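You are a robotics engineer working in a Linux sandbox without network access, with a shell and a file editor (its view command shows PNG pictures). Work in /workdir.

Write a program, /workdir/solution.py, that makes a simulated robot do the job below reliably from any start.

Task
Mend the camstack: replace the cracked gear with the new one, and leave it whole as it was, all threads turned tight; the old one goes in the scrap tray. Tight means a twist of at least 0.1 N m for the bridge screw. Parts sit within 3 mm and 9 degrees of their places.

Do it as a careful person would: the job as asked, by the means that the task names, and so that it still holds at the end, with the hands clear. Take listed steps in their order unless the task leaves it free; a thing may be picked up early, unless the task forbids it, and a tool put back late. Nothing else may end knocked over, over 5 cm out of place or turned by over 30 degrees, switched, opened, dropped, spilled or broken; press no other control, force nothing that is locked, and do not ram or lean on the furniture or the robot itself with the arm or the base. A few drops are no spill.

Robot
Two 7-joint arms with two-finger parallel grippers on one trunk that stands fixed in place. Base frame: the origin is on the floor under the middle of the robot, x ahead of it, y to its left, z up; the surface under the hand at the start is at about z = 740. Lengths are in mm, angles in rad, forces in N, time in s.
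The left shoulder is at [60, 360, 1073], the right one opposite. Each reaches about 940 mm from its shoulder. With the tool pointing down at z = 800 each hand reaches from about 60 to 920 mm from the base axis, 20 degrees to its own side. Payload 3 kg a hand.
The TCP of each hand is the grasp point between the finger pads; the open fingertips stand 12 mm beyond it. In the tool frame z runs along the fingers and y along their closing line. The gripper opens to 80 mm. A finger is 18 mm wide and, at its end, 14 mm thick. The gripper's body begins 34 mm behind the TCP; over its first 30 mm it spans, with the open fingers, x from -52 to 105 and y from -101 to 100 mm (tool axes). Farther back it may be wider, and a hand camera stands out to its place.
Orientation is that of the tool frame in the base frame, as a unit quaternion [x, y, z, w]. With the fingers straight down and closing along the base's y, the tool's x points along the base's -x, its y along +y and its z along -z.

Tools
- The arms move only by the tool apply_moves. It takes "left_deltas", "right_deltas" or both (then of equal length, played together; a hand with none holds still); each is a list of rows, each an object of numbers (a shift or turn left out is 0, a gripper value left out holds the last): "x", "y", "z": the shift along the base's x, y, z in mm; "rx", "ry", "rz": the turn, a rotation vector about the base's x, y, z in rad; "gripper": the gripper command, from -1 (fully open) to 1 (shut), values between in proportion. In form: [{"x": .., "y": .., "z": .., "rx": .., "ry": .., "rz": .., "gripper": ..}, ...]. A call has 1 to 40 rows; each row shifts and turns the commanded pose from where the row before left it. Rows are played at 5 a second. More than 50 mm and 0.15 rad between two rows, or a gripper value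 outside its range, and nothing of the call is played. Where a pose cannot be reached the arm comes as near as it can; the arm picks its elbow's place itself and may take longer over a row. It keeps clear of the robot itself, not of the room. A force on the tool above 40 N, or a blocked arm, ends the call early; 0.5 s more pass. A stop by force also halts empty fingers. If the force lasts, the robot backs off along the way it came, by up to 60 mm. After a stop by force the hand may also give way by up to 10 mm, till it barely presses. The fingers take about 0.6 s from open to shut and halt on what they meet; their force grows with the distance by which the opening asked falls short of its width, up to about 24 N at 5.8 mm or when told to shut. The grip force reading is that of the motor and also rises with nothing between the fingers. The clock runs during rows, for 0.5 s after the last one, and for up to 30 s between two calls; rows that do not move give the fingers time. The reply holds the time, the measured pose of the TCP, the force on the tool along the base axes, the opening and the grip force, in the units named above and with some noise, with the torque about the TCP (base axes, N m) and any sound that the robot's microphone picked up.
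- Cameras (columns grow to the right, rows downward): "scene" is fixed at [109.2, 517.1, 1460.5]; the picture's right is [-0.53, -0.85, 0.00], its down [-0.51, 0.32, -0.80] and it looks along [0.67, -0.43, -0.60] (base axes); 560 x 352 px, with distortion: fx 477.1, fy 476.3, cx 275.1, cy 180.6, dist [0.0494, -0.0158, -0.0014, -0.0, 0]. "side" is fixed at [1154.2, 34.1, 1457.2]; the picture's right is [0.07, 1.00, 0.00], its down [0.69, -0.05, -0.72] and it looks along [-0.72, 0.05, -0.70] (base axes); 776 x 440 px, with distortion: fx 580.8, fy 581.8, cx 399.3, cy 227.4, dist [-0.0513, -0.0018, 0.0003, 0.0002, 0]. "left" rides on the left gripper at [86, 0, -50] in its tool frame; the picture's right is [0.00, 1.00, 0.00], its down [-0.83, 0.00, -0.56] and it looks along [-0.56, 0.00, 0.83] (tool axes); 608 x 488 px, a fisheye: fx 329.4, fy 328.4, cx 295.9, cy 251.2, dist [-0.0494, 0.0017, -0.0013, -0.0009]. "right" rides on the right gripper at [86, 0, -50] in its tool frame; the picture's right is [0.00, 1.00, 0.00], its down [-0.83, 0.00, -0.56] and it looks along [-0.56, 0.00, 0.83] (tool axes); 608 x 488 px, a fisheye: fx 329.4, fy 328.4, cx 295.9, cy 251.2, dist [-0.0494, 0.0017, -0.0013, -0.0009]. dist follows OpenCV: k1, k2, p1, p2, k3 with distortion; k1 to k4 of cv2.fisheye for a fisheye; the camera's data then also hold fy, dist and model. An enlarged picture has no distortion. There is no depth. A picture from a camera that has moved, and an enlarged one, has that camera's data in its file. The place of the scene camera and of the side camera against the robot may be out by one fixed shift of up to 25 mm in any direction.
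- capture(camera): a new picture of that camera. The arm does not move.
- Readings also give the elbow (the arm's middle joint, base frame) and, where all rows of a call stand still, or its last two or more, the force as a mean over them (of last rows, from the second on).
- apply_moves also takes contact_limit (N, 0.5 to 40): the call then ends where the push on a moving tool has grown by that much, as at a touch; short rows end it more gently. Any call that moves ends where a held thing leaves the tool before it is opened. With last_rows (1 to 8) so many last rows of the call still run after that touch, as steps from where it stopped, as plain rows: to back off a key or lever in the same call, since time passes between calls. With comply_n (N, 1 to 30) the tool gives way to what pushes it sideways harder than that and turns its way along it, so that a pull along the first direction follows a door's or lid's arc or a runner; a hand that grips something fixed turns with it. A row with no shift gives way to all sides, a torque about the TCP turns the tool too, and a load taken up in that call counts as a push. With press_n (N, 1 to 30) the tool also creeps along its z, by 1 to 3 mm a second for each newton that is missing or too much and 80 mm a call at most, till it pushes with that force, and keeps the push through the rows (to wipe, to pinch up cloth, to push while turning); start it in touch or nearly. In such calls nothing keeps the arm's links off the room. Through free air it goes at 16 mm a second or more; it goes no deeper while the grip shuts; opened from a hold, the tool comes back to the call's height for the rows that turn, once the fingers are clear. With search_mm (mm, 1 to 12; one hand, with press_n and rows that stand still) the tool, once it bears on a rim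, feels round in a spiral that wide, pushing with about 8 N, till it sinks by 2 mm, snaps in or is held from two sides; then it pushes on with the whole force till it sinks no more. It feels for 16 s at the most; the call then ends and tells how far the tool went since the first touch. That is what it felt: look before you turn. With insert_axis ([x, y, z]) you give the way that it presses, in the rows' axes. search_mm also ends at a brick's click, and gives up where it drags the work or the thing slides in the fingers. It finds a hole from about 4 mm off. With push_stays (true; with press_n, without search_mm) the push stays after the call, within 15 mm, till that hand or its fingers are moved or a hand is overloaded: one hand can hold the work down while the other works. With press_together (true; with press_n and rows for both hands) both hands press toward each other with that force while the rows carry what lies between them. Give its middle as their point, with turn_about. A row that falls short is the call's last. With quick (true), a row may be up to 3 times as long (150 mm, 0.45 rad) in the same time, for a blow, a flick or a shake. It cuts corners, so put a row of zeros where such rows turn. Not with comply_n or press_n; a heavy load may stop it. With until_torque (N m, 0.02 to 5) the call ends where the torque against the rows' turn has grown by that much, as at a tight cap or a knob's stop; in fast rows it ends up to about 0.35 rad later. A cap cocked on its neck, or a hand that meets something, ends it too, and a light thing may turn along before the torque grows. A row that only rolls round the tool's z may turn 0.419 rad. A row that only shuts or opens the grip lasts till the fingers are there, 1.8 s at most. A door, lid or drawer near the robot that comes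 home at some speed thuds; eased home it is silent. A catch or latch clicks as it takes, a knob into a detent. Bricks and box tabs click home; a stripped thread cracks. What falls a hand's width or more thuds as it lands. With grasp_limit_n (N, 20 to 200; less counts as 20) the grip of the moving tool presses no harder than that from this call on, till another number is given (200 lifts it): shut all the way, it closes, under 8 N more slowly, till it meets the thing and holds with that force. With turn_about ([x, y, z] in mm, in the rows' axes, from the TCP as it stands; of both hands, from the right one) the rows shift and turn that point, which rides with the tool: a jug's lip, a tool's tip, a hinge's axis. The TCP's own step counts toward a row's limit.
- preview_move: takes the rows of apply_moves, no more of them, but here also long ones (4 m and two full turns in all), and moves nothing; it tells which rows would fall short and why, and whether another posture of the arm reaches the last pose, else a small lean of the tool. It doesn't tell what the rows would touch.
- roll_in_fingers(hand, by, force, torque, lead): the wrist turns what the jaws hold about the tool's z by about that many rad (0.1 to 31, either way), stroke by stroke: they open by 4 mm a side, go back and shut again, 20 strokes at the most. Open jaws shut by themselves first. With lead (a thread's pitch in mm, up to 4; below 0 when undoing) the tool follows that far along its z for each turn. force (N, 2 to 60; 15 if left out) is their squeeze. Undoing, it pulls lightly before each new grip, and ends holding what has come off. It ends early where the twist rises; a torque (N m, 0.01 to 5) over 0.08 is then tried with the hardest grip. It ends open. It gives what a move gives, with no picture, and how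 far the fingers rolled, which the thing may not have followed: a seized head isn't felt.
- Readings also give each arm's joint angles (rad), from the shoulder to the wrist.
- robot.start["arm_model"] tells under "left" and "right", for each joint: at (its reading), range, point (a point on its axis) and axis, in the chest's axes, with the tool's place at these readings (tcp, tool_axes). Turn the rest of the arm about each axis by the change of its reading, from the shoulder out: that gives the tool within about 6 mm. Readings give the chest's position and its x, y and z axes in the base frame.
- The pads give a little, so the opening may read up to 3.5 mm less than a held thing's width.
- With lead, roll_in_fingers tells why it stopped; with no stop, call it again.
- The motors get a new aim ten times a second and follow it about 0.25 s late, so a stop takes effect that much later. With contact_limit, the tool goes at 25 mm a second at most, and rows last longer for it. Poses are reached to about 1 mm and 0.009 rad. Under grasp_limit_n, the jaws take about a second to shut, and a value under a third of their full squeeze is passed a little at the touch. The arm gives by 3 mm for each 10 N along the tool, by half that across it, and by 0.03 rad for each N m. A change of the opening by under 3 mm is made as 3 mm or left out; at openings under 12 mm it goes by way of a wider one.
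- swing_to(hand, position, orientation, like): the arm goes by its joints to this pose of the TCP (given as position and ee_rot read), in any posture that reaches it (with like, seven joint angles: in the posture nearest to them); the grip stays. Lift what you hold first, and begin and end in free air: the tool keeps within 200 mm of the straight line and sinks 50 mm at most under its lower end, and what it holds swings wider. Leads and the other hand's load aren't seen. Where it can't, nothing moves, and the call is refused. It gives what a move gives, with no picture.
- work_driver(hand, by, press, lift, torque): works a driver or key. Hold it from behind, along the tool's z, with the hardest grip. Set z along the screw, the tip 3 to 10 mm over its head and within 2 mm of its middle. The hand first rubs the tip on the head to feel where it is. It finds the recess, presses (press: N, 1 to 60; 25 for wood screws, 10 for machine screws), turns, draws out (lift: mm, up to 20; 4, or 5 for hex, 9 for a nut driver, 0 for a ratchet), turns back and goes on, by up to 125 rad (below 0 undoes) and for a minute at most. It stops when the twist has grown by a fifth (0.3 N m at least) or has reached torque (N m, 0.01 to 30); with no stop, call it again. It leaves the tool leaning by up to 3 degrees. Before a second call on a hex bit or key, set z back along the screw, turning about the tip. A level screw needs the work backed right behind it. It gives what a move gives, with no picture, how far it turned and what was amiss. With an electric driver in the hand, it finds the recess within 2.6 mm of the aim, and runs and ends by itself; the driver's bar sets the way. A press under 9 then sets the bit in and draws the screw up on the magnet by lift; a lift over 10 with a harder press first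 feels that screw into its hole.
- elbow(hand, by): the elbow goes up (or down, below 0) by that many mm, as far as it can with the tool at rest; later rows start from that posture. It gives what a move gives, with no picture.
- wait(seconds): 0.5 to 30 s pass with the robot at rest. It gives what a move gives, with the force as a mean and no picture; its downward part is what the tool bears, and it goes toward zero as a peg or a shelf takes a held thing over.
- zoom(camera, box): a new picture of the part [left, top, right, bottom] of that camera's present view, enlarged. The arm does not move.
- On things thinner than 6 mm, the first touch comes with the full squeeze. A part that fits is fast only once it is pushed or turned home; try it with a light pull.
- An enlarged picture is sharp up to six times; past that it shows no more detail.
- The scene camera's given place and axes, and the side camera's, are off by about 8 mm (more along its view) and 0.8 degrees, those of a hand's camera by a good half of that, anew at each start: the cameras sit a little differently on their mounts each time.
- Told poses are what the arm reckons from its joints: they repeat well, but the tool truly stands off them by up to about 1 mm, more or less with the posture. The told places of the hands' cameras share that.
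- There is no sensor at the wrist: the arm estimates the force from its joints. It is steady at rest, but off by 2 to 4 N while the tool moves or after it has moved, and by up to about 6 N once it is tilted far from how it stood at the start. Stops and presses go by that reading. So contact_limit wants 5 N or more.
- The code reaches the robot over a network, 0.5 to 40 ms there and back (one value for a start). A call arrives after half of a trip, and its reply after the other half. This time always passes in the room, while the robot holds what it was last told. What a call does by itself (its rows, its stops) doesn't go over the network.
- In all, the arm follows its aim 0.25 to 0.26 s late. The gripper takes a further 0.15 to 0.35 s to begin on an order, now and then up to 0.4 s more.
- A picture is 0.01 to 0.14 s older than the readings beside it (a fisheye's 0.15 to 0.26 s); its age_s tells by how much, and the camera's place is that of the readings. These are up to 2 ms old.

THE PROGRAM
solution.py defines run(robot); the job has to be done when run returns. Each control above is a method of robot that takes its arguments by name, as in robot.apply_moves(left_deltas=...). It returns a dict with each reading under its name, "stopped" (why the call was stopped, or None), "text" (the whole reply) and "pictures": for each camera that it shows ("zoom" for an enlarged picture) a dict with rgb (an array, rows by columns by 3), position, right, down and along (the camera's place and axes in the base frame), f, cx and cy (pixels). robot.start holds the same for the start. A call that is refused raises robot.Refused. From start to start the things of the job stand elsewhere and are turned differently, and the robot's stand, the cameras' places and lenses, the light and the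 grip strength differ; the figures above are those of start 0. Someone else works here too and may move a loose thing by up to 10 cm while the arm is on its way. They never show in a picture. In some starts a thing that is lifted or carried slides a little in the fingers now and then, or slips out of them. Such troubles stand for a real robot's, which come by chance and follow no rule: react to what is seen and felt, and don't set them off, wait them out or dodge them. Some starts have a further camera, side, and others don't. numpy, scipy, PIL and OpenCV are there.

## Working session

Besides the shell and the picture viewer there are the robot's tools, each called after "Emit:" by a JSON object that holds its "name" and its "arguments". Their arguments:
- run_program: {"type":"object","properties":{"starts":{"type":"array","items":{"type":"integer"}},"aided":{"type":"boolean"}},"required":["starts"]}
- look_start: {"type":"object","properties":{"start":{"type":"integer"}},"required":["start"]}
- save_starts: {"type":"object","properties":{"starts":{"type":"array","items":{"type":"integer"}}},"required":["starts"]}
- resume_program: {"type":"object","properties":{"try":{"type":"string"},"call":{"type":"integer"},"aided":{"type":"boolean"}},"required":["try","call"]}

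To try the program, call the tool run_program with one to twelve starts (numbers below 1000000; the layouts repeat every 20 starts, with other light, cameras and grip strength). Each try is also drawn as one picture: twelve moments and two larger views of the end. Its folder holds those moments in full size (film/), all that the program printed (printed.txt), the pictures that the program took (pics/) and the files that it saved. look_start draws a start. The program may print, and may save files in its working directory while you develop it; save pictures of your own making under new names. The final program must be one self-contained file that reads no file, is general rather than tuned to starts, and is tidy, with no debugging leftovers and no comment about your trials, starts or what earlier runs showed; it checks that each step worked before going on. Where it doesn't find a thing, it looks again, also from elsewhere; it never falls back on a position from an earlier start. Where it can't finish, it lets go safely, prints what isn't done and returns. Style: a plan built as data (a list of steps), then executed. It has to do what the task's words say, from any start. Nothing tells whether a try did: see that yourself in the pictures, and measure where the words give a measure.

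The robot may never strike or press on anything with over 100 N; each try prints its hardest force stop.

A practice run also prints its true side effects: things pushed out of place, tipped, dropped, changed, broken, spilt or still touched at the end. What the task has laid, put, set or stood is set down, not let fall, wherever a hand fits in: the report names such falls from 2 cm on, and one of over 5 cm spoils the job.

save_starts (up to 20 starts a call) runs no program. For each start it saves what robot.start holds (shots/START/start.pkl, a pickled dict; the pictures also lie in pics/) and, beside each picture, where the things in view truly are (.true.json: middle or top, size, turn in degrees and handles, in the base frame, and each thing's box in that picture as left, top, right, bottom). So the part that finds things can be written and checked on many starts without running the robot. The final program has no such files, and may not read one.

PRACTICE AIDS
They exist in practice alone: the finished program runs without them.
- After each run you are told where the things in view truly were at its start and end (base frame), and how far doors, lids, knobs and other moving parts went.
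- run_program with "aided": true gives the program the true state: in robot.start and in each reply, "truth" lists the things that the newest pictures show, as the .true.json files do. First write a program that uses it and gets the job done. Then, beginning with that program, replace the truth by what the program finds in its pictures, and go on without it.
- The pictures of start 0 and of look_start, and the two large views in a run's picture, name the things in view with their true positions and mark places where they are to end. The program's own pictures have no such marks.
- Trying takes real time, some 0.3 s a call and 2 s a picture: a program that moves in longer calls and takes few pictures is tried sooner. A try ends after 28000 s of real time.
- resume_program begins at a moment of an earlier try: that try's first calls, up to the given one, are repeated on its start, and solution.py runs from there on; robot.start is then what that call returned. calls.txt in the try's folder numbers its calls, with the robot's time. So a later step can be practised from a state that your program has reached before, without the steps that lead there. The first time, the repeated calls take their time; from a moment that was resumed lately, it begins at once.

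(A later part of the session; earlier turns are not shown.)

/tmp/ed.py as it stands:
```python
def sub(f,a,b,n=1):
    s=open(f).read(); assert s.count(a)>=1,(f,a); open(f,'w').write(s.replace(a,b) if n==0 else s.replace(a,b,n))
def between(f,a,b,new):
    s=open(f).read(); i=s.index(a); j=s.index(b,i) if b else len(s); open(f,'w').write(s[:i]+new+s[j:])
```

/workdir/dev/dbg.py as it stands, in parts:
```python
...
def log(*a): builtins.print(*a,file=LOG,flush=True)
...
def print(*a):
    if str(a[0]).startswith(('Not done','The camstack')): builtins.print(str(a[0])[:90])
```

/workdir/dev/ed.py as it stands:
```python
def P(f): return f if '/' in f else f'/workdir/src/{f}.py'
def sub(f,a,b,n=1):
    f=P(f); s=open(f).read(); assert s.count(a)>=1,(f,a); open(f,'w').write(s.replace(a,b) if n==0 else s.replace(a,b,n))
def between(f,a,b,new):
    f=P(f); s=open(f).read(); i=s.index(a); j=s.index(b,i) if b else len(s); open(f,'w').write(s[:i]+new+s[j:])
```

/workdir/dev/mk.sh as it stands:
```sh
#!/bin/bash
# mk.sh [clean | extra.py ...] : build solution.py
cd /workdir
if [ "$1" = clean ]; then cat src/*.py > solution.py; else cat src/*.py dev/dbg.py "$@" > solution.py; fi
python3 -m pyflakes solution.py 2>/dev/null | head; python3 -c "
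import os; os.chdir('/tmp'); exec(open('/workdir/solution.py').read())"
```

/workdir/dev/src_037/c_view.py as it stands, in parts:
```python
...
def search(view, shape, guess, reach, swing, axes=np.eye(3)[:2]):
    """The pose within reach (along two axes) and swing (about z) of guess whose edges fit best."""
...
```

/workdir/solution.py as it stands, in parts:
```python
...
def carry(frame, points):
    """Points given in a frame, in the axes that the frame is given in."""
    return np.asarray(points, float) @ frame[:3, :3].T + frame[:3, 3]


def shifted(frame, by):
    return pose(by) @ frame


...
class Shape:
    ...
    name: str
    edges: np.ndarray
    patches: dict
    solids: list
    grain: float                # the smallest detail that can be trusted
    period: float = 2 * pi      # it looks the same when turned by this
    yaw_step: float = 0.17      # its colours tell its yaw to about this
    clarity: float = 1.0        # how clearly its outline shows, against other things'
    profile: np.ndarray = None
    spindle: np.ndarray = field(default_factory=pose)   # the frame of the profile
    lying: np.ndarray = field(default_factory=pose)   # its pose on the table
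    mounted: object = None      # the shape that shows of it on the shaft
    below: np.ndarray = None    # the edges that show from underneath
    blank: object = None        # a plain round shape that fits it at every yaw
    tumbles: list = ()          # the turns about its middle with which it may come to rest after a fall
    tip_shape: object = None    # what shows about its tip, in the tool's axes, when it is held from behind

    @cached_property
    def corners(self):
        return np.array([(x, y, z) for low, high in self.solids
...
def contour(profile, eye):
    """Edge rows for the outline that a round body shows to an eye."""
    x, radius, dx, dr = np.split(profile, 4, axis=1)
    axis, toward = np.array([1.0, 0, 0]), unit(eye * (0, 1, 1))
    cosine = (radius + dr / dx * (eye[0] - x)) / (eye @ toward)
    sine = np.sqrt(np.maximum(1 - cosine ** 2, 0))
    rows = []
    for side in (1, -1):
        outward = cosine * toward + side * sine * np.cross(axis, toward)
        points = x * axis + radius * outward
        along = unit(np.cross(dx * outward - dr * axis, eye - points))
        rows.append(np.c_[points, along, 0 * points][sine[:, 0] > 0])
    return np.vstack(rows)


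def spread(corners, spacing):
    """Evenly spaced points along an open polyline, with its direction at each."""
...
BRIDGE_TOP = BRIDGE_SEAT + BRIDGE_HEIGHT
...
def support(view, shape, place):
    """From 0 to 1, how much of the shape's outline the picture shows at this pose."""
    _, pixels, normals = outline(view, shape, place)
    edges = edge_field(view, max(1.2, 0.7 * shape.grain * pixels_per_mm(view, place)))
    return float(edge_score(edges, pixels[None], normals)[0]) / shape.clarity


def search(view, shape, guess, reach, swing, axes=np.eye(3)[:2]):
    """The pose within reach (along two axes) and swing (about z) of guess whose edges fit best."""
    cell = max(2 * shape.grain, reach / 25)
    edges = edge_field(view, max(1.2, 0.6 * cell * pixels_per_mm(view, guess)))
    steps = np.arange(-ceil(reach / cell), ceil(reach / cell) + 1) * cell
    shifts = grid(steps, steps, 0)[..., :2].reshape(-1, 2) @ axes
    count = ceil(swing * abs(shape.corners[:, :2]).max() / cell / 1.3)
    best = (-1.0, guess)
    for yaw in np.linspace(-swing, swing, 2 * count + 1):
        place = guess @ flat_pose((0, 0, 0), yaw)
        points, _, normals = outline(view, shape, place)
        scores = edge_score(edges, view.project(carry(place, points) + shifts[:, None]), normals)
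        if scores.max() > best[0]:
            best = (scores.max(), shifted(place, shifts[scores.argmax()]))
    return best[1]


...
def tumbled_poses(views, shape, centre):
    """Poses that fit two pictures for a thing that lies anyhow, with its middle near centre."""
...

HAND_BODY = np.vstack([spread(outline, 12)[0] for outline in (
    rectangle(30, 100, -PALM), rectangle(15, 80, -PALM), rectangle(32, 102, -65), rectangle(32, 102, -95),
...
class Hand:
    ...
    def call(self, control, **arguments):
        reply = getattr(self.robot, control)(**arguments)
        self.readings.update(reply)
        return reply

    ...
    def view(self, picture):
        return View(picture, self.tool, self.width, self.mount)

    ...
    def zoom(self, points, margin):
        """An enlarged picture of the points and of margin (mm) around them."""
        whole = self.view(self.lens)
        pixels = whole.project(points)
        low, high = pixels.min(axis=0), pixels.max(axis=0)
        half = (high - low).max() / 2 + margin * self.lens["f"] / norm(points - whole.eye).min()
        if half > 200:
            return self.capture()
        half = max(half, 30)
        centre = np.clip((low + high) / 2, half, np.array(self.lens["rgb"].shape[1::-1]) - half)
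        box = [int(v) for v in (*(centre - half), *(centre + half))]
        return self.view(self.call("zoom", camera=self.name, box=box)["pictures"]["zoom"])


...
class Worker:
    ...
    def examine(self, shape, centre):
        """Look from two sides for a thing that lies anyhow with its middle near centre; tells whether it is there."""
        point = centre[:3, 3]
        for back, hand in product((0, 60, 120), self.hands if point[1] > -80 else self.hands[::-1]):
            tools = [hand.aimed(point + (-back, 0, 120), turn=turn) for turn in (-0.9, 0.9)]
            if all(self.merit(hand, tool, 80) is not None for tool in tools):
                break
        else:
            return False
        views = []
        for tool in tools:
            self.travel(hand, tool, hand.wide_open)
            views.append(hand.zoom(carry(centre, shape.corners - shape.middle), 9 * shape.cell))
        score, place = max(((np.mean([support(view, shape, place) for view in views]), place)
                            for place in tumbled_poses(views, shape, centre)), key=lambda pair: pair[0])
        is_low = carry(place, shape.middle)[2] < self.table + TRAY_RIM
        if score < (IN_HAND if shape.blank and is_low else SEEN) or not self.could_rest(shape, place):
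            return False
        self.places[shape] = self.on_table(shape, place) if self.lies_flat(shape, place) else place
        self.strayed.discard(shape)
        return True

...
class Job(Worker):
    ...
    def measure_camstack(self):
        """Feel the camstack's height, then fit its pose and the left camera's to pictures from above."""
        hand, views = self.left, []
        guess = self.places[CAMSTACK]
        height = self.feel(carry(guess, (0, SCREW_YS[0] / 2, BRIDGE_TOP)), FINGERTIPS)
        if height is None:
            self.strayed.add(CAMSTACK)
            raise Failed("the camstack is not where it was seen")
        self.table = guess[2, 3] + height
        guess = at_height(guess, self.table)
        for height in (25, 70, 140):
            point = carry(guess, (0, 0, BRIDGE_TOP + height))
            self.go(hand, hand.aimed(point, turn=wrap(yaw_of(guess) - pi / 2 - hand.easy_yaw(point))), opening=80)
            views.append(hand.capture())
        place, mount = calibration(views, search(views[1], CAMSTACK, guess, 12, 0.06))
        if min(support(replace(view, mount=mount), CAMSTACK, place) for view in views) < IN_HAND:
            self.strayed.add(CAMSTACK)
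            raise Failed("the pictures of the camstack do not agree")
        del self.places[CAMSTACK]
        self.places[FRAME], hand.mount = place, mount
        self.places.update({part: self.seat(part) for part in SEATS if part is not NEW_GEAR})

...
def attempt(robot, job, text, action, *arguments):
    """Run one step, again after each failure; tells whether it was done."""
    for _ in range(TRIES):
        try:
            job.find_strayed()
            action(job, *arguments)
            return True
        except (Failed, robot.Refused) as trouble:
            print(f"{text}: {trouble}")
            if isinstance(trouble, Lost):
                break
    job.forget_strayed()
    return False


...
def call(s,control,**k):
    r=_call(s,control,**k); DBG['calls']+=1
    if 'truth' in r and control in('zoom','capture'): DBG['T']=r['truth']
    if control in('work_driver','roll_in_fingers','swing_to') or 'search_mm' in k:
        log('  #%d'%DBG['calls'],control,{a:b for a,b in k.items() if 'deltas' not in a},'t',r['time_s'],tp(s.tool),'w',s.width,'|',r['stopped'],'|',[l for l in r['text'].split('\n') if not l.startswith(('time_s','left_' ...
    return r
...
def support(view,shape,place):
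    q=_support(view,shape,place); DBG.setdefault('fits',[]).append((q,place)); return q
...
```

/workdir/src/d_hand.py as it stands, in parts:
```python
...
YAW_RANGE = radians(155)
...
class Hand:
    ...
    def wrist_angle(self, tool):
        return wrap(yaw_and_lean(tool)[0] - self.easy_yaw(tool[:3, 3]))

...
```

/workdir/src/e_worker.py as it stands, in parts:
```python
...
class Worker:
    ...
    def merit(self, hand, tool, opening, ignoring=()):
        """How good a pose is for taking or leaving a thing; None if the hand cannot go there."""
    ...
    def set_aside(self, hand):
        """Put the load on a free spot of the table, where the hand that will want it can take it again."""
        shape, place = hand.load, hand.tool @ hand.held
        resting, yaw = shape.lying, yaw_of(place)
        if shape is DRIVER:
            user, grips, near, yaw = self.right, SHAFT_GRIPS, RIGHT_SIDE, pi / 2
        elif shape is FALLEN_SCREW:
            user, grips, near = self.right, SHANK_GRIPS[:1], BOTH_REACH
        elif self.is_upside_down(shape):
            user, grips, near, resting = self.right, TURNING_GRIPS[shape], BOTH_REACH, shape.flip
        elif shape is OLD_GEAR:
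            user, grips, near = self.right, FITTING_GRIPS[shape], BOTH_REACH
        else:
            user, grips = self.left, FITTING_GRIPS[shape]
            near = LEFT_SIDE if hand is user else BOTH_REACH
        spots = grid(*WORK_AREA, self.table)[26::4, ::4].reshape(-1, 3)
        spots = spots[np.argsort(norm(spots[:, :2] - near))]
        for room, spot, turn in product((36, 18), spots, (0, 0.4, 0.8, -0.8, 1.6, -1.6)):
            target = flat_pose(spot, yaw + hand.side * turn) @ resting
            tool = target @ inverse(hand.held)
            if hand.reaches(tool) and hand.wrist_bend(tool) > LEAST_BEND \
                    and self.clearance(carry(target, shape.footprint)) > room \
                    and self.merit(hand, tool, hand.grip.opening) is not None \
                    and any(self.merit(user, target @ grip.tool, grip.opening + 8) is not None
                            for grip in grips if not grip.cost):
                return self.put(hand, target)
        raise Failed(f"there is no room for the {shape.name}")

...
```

```bash
cd /workdir && for s in 77 80 73 76; do echo "== $s"; grep -E 'step 2[2-69]|work_driver|roll_in|feel' runs/037_start$s/log.txt | sed -n '/step 22/,$p' | sed 's/{.hand.: .left., //; s/stopped//' | cut -c1-330; done
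```

```text
== 77
== step 22 run in the left screw t 882.6 call 370
    feel 4.1
  #376 roll_in_fingers 'by': np.float64(28.761678664197742), 'force': 15, 'lead': 1.0, 'torque': 0.05} t 951.7 (679.8 152.3 844.1 y125.6 l0.6) w 17.6 | None | ['fingers rolled: 15.533', 'strokes: 6']
    feel 1.7
  #386 roll_in_fingers 'by': np.float64(13.682033748108713), 'force': 15, 'lead': 1.0, 'torque': 0.05} t 1031.7 (679.7 152.1 843.5 y-134.8 l0.2) w 17.8 | the twist at the wrist rose to the torque asked for | ['fingers rolled: 12.409', 'strokes: 8']
    feel -0.4
== step 23 put in the right screw t 1043.9 call 393
    feel -0.2
    feel 4.2
== step 24 run in the right screw t 1078.4 call 417
    feel 4.2
  #423 roll_in_fingers 'by': np.float64(29.389841946712703), 'force': 15, 'lead': 1.0, 'torque': 0.05} t 1162.9 (680.5 48.4 847.0 y4.4 l0.4) w 17.8 | None | ['fingers rolled: 8.116', 'strokes: 12']
    feel 2.9
  #432 roll_in_fingers 'by': np.float64(21.222626575047183), 'force': 15, 'lead': 1.0, 'torque': 0.05} t 1258.9 (680.2 48.2 843.5 y-100.7 l0.6) w 17.8 | None | ['fingers rolled: 13.352', 'strokes: 9']
    feel 0.7
== step 25 tighten the left screw t 1271.3 call 439
    feel -0.58
  #468 work_driver 'by': 9, 'press': 10, 'lift': 4, 'torque': 0.3} t 1344.4 (677.6 151.1 1001.4 y-161.2 l0.7) w 32.1 | the twist has grown | ['turned: 0.576']
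== step 26 tighten the right screw t 1348.0 call 470
    feel -0.41
  #480 work_driver 'by': 9, 'press': 10, 'lift': 4, 'torque': 0.3} t 1406.0 (679.3 48.6 1001.6 y-0.3 l2.1) w 31.9 | the twist has grown | ['turned: 7.086']
== step 29 check that the screws are down t 1496.3 call 526
    feel -0.3
    feel -0.3
== 80
== step 22 run in the left screw t 928.1 call 388
    feel 4.4
  #394 roll_in_fingers 'by': np.float64(30.645861590908144), 'force': 15, 'lead': 1.0, 'torque': 0.05} t 1005.7 (679.7 151.7 845.3 y125.7 l0.6) w 17.8 | None | ['fingers rolled: 15.551', 'strokes: 8']
    feel 2.1
  #404 roll_in_fingers 'by': np.float64(16.194535643552605), 'force': 15, 'lead': 1.0, 'torque': 0.05} t 1085.8 (679.6 151.1 842.9 y-133.7 l0.4) w 17.8 | None | ['fingers rolled: 10.542', 'strokes: 8']
    feel 0.5
== step 23 put in the right screw t 1098.3 call 411
    feel -0.3
    feel 4.4
== step 24 run in the right screw t 1133.3 call 435
    feel 4.5
  #441 roll_in_fingers 'by': 31, 'force': 15, 'lead': 1.0, 'torque': 0.05} t 1202.6 (680.2 47.2 843.8 y117.3 l0.7) w 17.8 | None | ['fingers rolled: 15.533', 'strokes: 6']
    feel 2.2
  #451 roll_in_fingers 'by': np.float64(16.823471897449213), 'force': 15, 'lead': 1.0, 'torque': 0.05} t 1279.3 (679.7 47.1 843.1 y-74.5 l0.5) w 18.0 | the twist at the wrist rose to the torque asked for | ['fingers rolled: 12.479', 'strokes: 7']
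    feel -0.1
== step 25 tighten the left screw t 1291.7 call 458
    feel 0.01
  #487 work_driver 'by': 9, 'press': 10, 'lift': 4, 'torque': 0.3} t 1377.6 (680.6 151.4 1001.2 y2.4 l0.2) w 32.4 | the twist has grown | ['turned: 1.798']
== step 26 tighten the right screw t 1381.2 call 489
    feel -0.21
  #499 work_driver 'by': 9, 'press': 10, 'lift': 4, 'torque': 0.3} t 1412.8 (678.9 46.1 1001.3 y-120.4 l0.1) w 32.2 | the twist has grown | ['turned: 0.332']
== step 29 check that the screws are down t 1496.2 call 545
    feel -0.0
    feel 0.0
== 73
== step 22 run in the left screw t 896.7 call 383
    feel 4.7
  #389 roll_in_fingers 'by': 31, 'force': 15, 'lead': 1.0, 'torque': 0.05} t 973.8 (729.8 102.6 844.3 y123.9 l0.5) w 17.8 | None | ['fingers rolled: 15.551', 'strokes: 8']
    feel 2.1
  #399 roll_in_fingers 'by': np.float64(16.19654331741885), 'force': 15, 'lead': 1.0, 'torque': 0.05} t 1059.9 (730.0 102.2 843.5 y-80.3 l0.6) w 17.8 | the twist at the wrist rose to the torque asked for | ['fingers rolled: 12.723', 'strokes: 9']
    feel 0.3
== step 23 put in the right screw t 1071.7 call 406
    feel -0.4
    feel -0.8
    feel 5.9
== step 24 run in the right screw t 1128.4 call 444
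    feel 6.2
  #450 roll_in_fingers 'by': 31, 'force': 15, 'lead': 1.0, 'torque': 0.05} t 1166.0 (729.8 -1.8 846.8 y-147.5 l0.6) w 10.1 | the force on the tool passed its limit at 40 N (the readings are from after the stop); the commanded pose is now the measured one | ['stops so far: 1, the hardest at 40 N', 'fingers rolled: 7.33', 'strokes
    feel 4.7
  #460 roll_in_fingers 'by': 31, 'force': 15, 'lead': 1.0, 'torque': 0.05} t 1240.7 (730.3 -1.7 843.9 y126.4 l0.3) w 17.8 | None | ['stops so far: 1, the hardest at 40 N', 'fingers rolled: 15.359', 'strokes: 6']
    feel 2.1
  #470 roll_in_fingers 'by': np.float64(16.195307221348344), 'force': 15, 'lead': 1.0, 'torque': 0.05} t 1318.4 (730.3 -1.6 843.5 y-70.7 l0.8) w 17.8 | None | ['stops so far: 1, the hardest at 40 N', 'fingers rolled: 7.732', 'strokes: 9']
    feel 0.8
== step 25 tighten the left screw t 1331.1 call 477
    feel -0.4
  #506 work_driver 'by': 9, 'press': 10, 'lift': 4, 'torque': 0.3} t 1413.3 (728.1 101.7 1001.4 y154.2 l0.7) w 32.9 | the twist has grown | ['stops so far: 1, the hardest at 40 N', 'turned: 0.314']
== step 26 tighten the right screw t 1417.0 call 508
    feel 0.11
  #518 work_driver 'by': 9, 'press': 10, 'lift': 4, 'torque': 0.3} t 1462.1 (729.7 -0.6 1001.3 y-87.8 l1.1) w 32.9 | the twist has grown | ['stops so far: 1, the hardest at 40 N', 'turned: 3.718']
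== step 29 check that the screws are down t 1543.1 call 562
    feel 0.2
    feel -0.1
== 76
== step 22 run in the left screw t 916.2 call 401
    feel 4.5
  #407 roll_in_fingers 'by': 31, 'force': 15, 'lead': 1.0, 'torque': 0.05} t 999.9 (679.9 152.7 843.8 y-83.5 l0.5) w 17.8 | None | ['fingers rolled: 17.0', 'strokes: 8']
    feel 1.8
  #417 roll_in_fingers 'by': np.float64(14.307415002363175), 'force': 15, 'lead': 1.0, 'torque': 0.05} t 1087.6 (679.6 151.7 843.7 y20.5 l0.1) w 17.8 | the twist at the wrist rose to the torque asked for | ['fingers rolled: 10.559', 'strokes: 9']
    feel -0.1
== step 23 put in the right screw t 1099.4 call 423
    feel -0.5
    feel 4.4
== step 24 run in the right screw t 1134.7 call 447
    feel 4.4
  #453 roll_in_fingers 'by': np.float64(30.644779379936857), 'force': 15, 'lead': 1.0, 'torque': 0.05} t 1213.2 (679.8 48.1 844.4 y117.9 l0.4) w 16.8 | None | ['fingers rolled: 18.675', 'strokes: 7']
    feel 1.5
  #463 roll_in_fingers 'by': np.float64(12.42261413260368), 'force': 15, 'lead': 1.0, 'torque': 0.05} t 1296.5 (679.5 47.8 843.5 y-12.4 l0.8) w 17.8 | None | ['fingers rolled: 8.255', 'strokes: 9']
    feel -0.1
== step 25 tighten the left screw t 1307.7 call 469
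    feel -0.19
  #498 work_driver 'by': 9, 'press': 10, 'lift': 4, 'torque': 0.3} t 1379.0 (677.4 151.7 1001.9 y-116.5 l1.3) w 33.2 | the twist has grown | ['turned: 0.349']
== step 26 tighten the right screw t 1382.6 call 500
    feel -0.51
  #510 work_driver 'by': 9, 'press': 10, 'lift': 4, 'torque': 0.3} t 1414.6 (678.7 47.4 1001.6 y-174.2 l0.9) w 33.2 | the twist has grown | ['turned: 0.838']
== step 29 check that the screws are down t 1527.8 call 572
    feel -0.3
    feel -0.1
```

```bash
cd /workdir && python3 - <<'E'
import re,glob
for d in sorted(glob.glob('runs/037_*')):
    tot={'left':0,'right':0};side=None
    for l in open(d+'/log.txt'):
        m=re.match(r'== step \d+ (run in|tighten) the (\w+)',l)
        if l.startswith('== step'): side=m and m[2]
        m=re.search(r"(fingers rolled|turned): (-?[\d.]+)",l)
        if m and side: tot[side]+=float(m[2])
    print(d[-2:],{k:round(v,1) for k,v in tot.items()},end='; ')
exec(open('dev/ed.py').read())
sub('e_worker','''                    and any(self.merit(user, target @ grip.tool, grip.opening + 8) is not None
                            for grip in grips if not grip.cost):''','''                    and any(abs(user.wrist_angle(target @ grip.tool)) < YAW_RANGE - 0.4
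                            and self.merit(user, target @ grip.tool, grip.opening + 8) is not None
                            for grip in grips if not grip.cost):''')
E
echo; grep -A16 'step 23' runs/037_start73/log.txt >/dev/null; grep -A3 -B6 'feel 5.9' runs/037_start73/log.txt | cut -c1-170
```

```text
72 {'left': 27.9, 'right': 28.5}; 73 {'left': 28.6, 'right': 34.1}; 74 {'left': 28.3, 'right': 29.5}; 75 {'left': 28.5, 'right': 29.9}; 76 {'left': 27.9, 'right': 27.8}; 77 {'left': 28.5, 'right': 28.6}; 78 {'left': 29.0, 'right': 29.0}; 79 {'left': 28.8, 'right': 28.5}; 80 {'left': 27.9, 'right': 28.3}; 81 {'left': 28.6, 'right': 27.9}; 82 {'left': 25.9, 'right': 28.3}; 83 {'left': 0, 'right': 0}; 
      #438 l mv (728.9 0.8 862.2 y-73.3 l0.0) err [ 0.2 -0.1 -0.4] 0.1 w 9.8 F [1.5, 0.1, 0.4] q [ 0.3  0.9  0.2  1.2 -0.2  1.  -0.7] 
      #439 l mv (729.1 0.7 839.8 y-73.4 l0.1) err [0.4 0.1 3.3] 0.1 w 9.8 F [1.5, 0.4, 5.5] q [ 0.3  1.   0.2  1.2 -0.2  1.  -0.7] 
      #441 l mv (729.6 1.0 933.1 y-73.3 l0.1) err [-0.8 -0.3 -3.5] 0.0 w 16.8 F [-0.1, 0.0, -1.3] q [ 0.3  0.8  0.3  1.2 -0.2  1.1 -0.7] 
      #442 l mv (729.5 -1.2 861.0 y-73.3 l0.0) err [ 0.4  0.6 -0.1] 0.3 w 0.0 F [1.1, -0.1, 1.0] q [ 0.3  0.9  0.2  1.2 -0.2  1.  -0.7] 
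      #443 l mv (729.9 -0.6 838.9 y-73.3 l0.3) err [ 0.  -0.3 14. ] 0.0 w 0.0 F [1.0, -0.3, 0.9] q [ 0.3  1.   0.2  1.2 -0.2  1.  -0.7] touch
      #444 l mv (729.9 -0.9 860.9 y-73.3 l0.3) err [-0.1  0.1 -0.3] 0.0 w 0.0 F [0.4, -0.2, -0.7] q [ 0.3  0.9  0.2  1.2 -0.2  1.  -0.7] 
    feel 5.9
== step 24 run in the right screw t 1128.4 call 444
      #445 l mv (729.5 -1.2 861.0 y-73.3 l0.0) err [ 0.  -0.5 -0.7] 0.4 w 0.0 F [-0.8, 0.1, -0.3] q [ 0.3  0.9  0.2  1.2 -0.2  1.  -0.7] 
      #446 l mv (729.5 -1.7 838.3 y-73.3 l0.4) err [ 0.1 -0.1 14.9] 0.2 w 0.0 F [-0.9, -1.1, 1.4] q [ 0.3  1.   0.2  1.2 -0.2  1.  -0.7] touch
```

```bash
cd /workdir && grep -E 'step 2[1-69]|work_driver|roll_in|feel' runs/037_start82/log.txt | sed -n '/step 21/,$p' | sed 's/{.hand.: .left., //; s/stopped//' | cut -c1-300; for d in runs/037_*; do echo -n "${d: -2}: "; grep -A12 'step 29' $d/log.txt | grep feel | awk '{printf "%s ",$2}'; echo -n " out: "; sed -n '/step 5 /,/step 9 /p' $d/log.txt | grep -oE "step [0-9]|(fingers rolled|turned): -?[0-9.]+" | awk '{printf "%s ",$NF}'; echo; done
```

```text
== step 21 put in the left screw t 853.0 call 350
    feel -0.5
    feel 4.2
== step 22 run in the left screw t 886.9 call 373
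    feel 4.3
  #379 roll_in_fingers 'by': np.float64(30.017542493278572), 'force': 15, 'lead': 1.0, 'torque': 0.05} t 955.6 (729.7 102.9 844.5 y-114.4 l0.9) w 16.9 | None | ['fingers rolled: 10.315', 'strokes: 8']
    feel 2.6
  #389 roll_in_fingers 'by': np.float64(19.335663175956093), 'force': 15, 'lead': 1.0, 'torque': 0.05} t 1001.3 (728.9 103.0 843.3 y176.0 l0.2) w 17.8 | the twist at the wrist rose to the torque asked for | ['fingers rolled: 5.794', 'strokes: 4']
    feel 1.8
  #399 roll_in_fingers 'by': np.float64(14.311435341330716), 'force': 15, 'lead': 1.0, 'torque': 0.05} t 1077.2 (729.8 102.8 843.3 y-52.6 l0.3) w 17.8 | None | ['fingers rolled: 9.215', 'strokes: 8']
    feel 0.3
== step 23 put in the right screw t 1090.1 call 406
    feel -0.5
    feel 4.3
== step 24 run in the right screw t 1124.5 call 430
    feel 4.3
  #436 roll_in_fingers 'by': np.float64(30.01707821945399), 'force': 15, 'lead': 1.0, 'torque': 0.05} t 1193.1 (729.7 -1.4 844.7 y126.3 l0.6) w 17.8 | None | ['fingers rolled: 15.359', 'strokes: 6']
    feel 1.9
  #446 roll_in_fingers 'by': np.float64(14.937588418861857), 'force': 15, 'lead': 1.0, 'torque': 0.05} t 1265.3 (729.5 -0.8 843.6 y148.1 l0.3) w 17.8 | the twist at the wrist rose to the torque asked for | ['fingers rolled: 12.374', 'strokes: 6']
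    feel -0.0
== step 25 tighten the left screw t 1277.9 call 453
    feel -0.4
  #482 work_driver 'by': 9, 'press': 10, 'lift': 4, 'torque': 0.3} t 1363.1 (728.5 102.8 1001.6 y-59.5 l1.5) w 33.2 | the twist has grown | ['turned: 0.611']
== step 26 tighten the right screw t 1366.8 call 484
    feel -0.08
  #494 work_driver 'by': 9, 'press': 10, 'lift': 4, 'torque': 0.3} t 1394.2 (728.4 -0.9 1001.8 y-131.8 l1.1) w 33.2 | the twist has grown | ['turned: 0.593']
== step 29 check that the screws are down t 1482.7 call 540
    feel -0.3
    feel -0.2
72: -0.2 -0.1  out: 5 -2.967 6 -2.985 7 -15.359 -12.217 8 -15.184 -12.043 9 
73: 0.2 -0.1  out: 5 -2.985 6 -2.985 7 -15.359 -12.217 8 -15.184 -12.043 9 
74: -0.1 -0.2  out: 5 -2.967 6 -2.967 7 -15.533 -12.392 8 -15.359 -12.217 9 
75: -0.2 -0.1  out: 5 -2.967 6 -2.967 7 -15.533 -12.392 8 -15.359 -12.217 9 
76: -0.3 -0.1  out: 5 -2.967 6 -2.967 7 -15.533 -12.392 8 -15.533 -12.392 9 
77: -0.3 -0.3  out: 5 -2.967 6 -2.967 7 -15.533 -9.25 8 -15.533 -12.392 9 
78: 0.3 0.2  out: 5 -2.967 6 -2.985 7 -15.533 -12.392 8 -15.359 -12.217 9 
79: 0.0 0.0  out: 5 -2.967 6 -2.967 7 -15.533 -12.392 8 -15.533 -12.392 9 
80: -0.0 0.0  out: 5 -2.985 6 -2.967 7 -15.533 -9.25 8 -15.533 -12.392 9 
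81: -0.5 -0.3  out: 5 -2.985 6 -2.985 7 -15.359 -12.217 8 -15.184 -12.043 9 
82: -0.3 -0.2  out: 5 -2.967 6 -2.967 7 -15.359 -12.217 8 -15.184 -12.043 9 
83:  out: 5 -2.967 6 -2.967 7 -15.533 -12.392 8 -15.359 -12.217 9 
```

```bash
cd /workdir && python3 - <<'E'
exec(open('dev/ed.py').read())
sub('c_view','''    best = (-1.0, guess)
    for yaw in np.linspace(-swing, swing, 2 * count + 1):''','''    rated = []
    for yaw in np.linspace(-swing, swing, 2 * count + 1):''')
sub('c_view','''        if scores.max() > best[0]:
            best = (scores.max(), shifted(place, shifts[scores.argmax()]))
    return best[1]
''','''        rated.append((scores.max(), shifted(place, shifts[scores.argmax()])))
    return best(rated)
''')
sub('d_hand','HAND_BODY = np.vstack([spread(outline, 12)[0] for outline in (','HAND_BODY = np.vstack([spread(section, 12)[0] for section in (')
sub('d_hand','''        box = [int(v) for v in (*(centre - half), *(centre + half))]
        return self.view(self.call("zoom", camera=self.name, box=box)''','''        window = [int(v) for v in (*(centre - half), *(centre + half))]
        return self.view(self.call("zoom", camera=self.name, box=window)''')
sub('f_job','''        for height in (25, 70, 140):
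            point = carry(guess, (0, 0, BRIDGE_TOP + height))''','''        for distance in (25, 70, 140):
            point = carry(guess, (0, 0, BRIDGE_TOP + distance))''')
sub('e_worker','''        score, place = max(((np.mean([support(view, shape, place) for view in views]), place)
                            for place in tumbled_poses(views, shape, centre)), key=lambda pair: pair[0])
''','''        score, place = max(((np.mean([support(view, shape, place) for view in views]), place)
                            for place in tumbled_poses(views, shape, centre)), key=lambda pair: pair[0])
''')
sub('b_shapes','''    outline_placeholder''' if False else '''    for side in (1, -1):
        outward''','''    for side in (1, -1):
        outward''')
sub('f_job','except (Failed, robot.Refused) as trouble:','except (Failed, robot.Refused, ValueError, cv2.error) as trouble:')
sub('b_shapes','''    profile: np.ndarray = None
    spindle: np.ndarray = field(default_factory=pose)   # the frame of the profile
    lying: np.ndarray = field(default_factory=pose)   # its pose on the table
''','''    profile: np.ndarray = None
    spindle: np.ndarray = field(default_factory=pose)   # the frame of the profile
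    lying: np.ndarray = field(default_factory=pose)     # its pose on the table
''')
E
dev/mk.sh clean; python3 - <<'E'
import ast,re,collections
s=open('/workdir/solution.py').read(); t=ast.parse(s)
c=collections.Counter(n.id for n in ast.walk(t) if isinstance(n,ast.Name) and isinstance(n.ctx,ast.Load))+collections.Counter(n.attr for n in ast.walk(t) if isinstance(n,ast.Attribute))
names=[a.asname or a.name for n in t.body if isinstance(n,(ast.Import,ast.ImportFrom)) for a in n.names]+[n.name for n in ast.walk(t) if isinstance(n,(ast.FunctionDef,ast.ClassDef))]+[n.id for b in t.body if isinstance(b,ast.Assign) for x in b.targets for n in ast.walk(x) if isinstance(n,ast.Name)]
print('unused',[n for n in names if not c[n]]); print(len(s.split('\n')),max(map(len,s.split('\n'))))
print([l for l in s.split('\n') if re.search(r'open\(|pickle|truth|debug|TODO|trial|start \d',l)])
E
cp -r src dev/src_040
```

```text
unused []
1876 120
['    def wide_open(self):']
```

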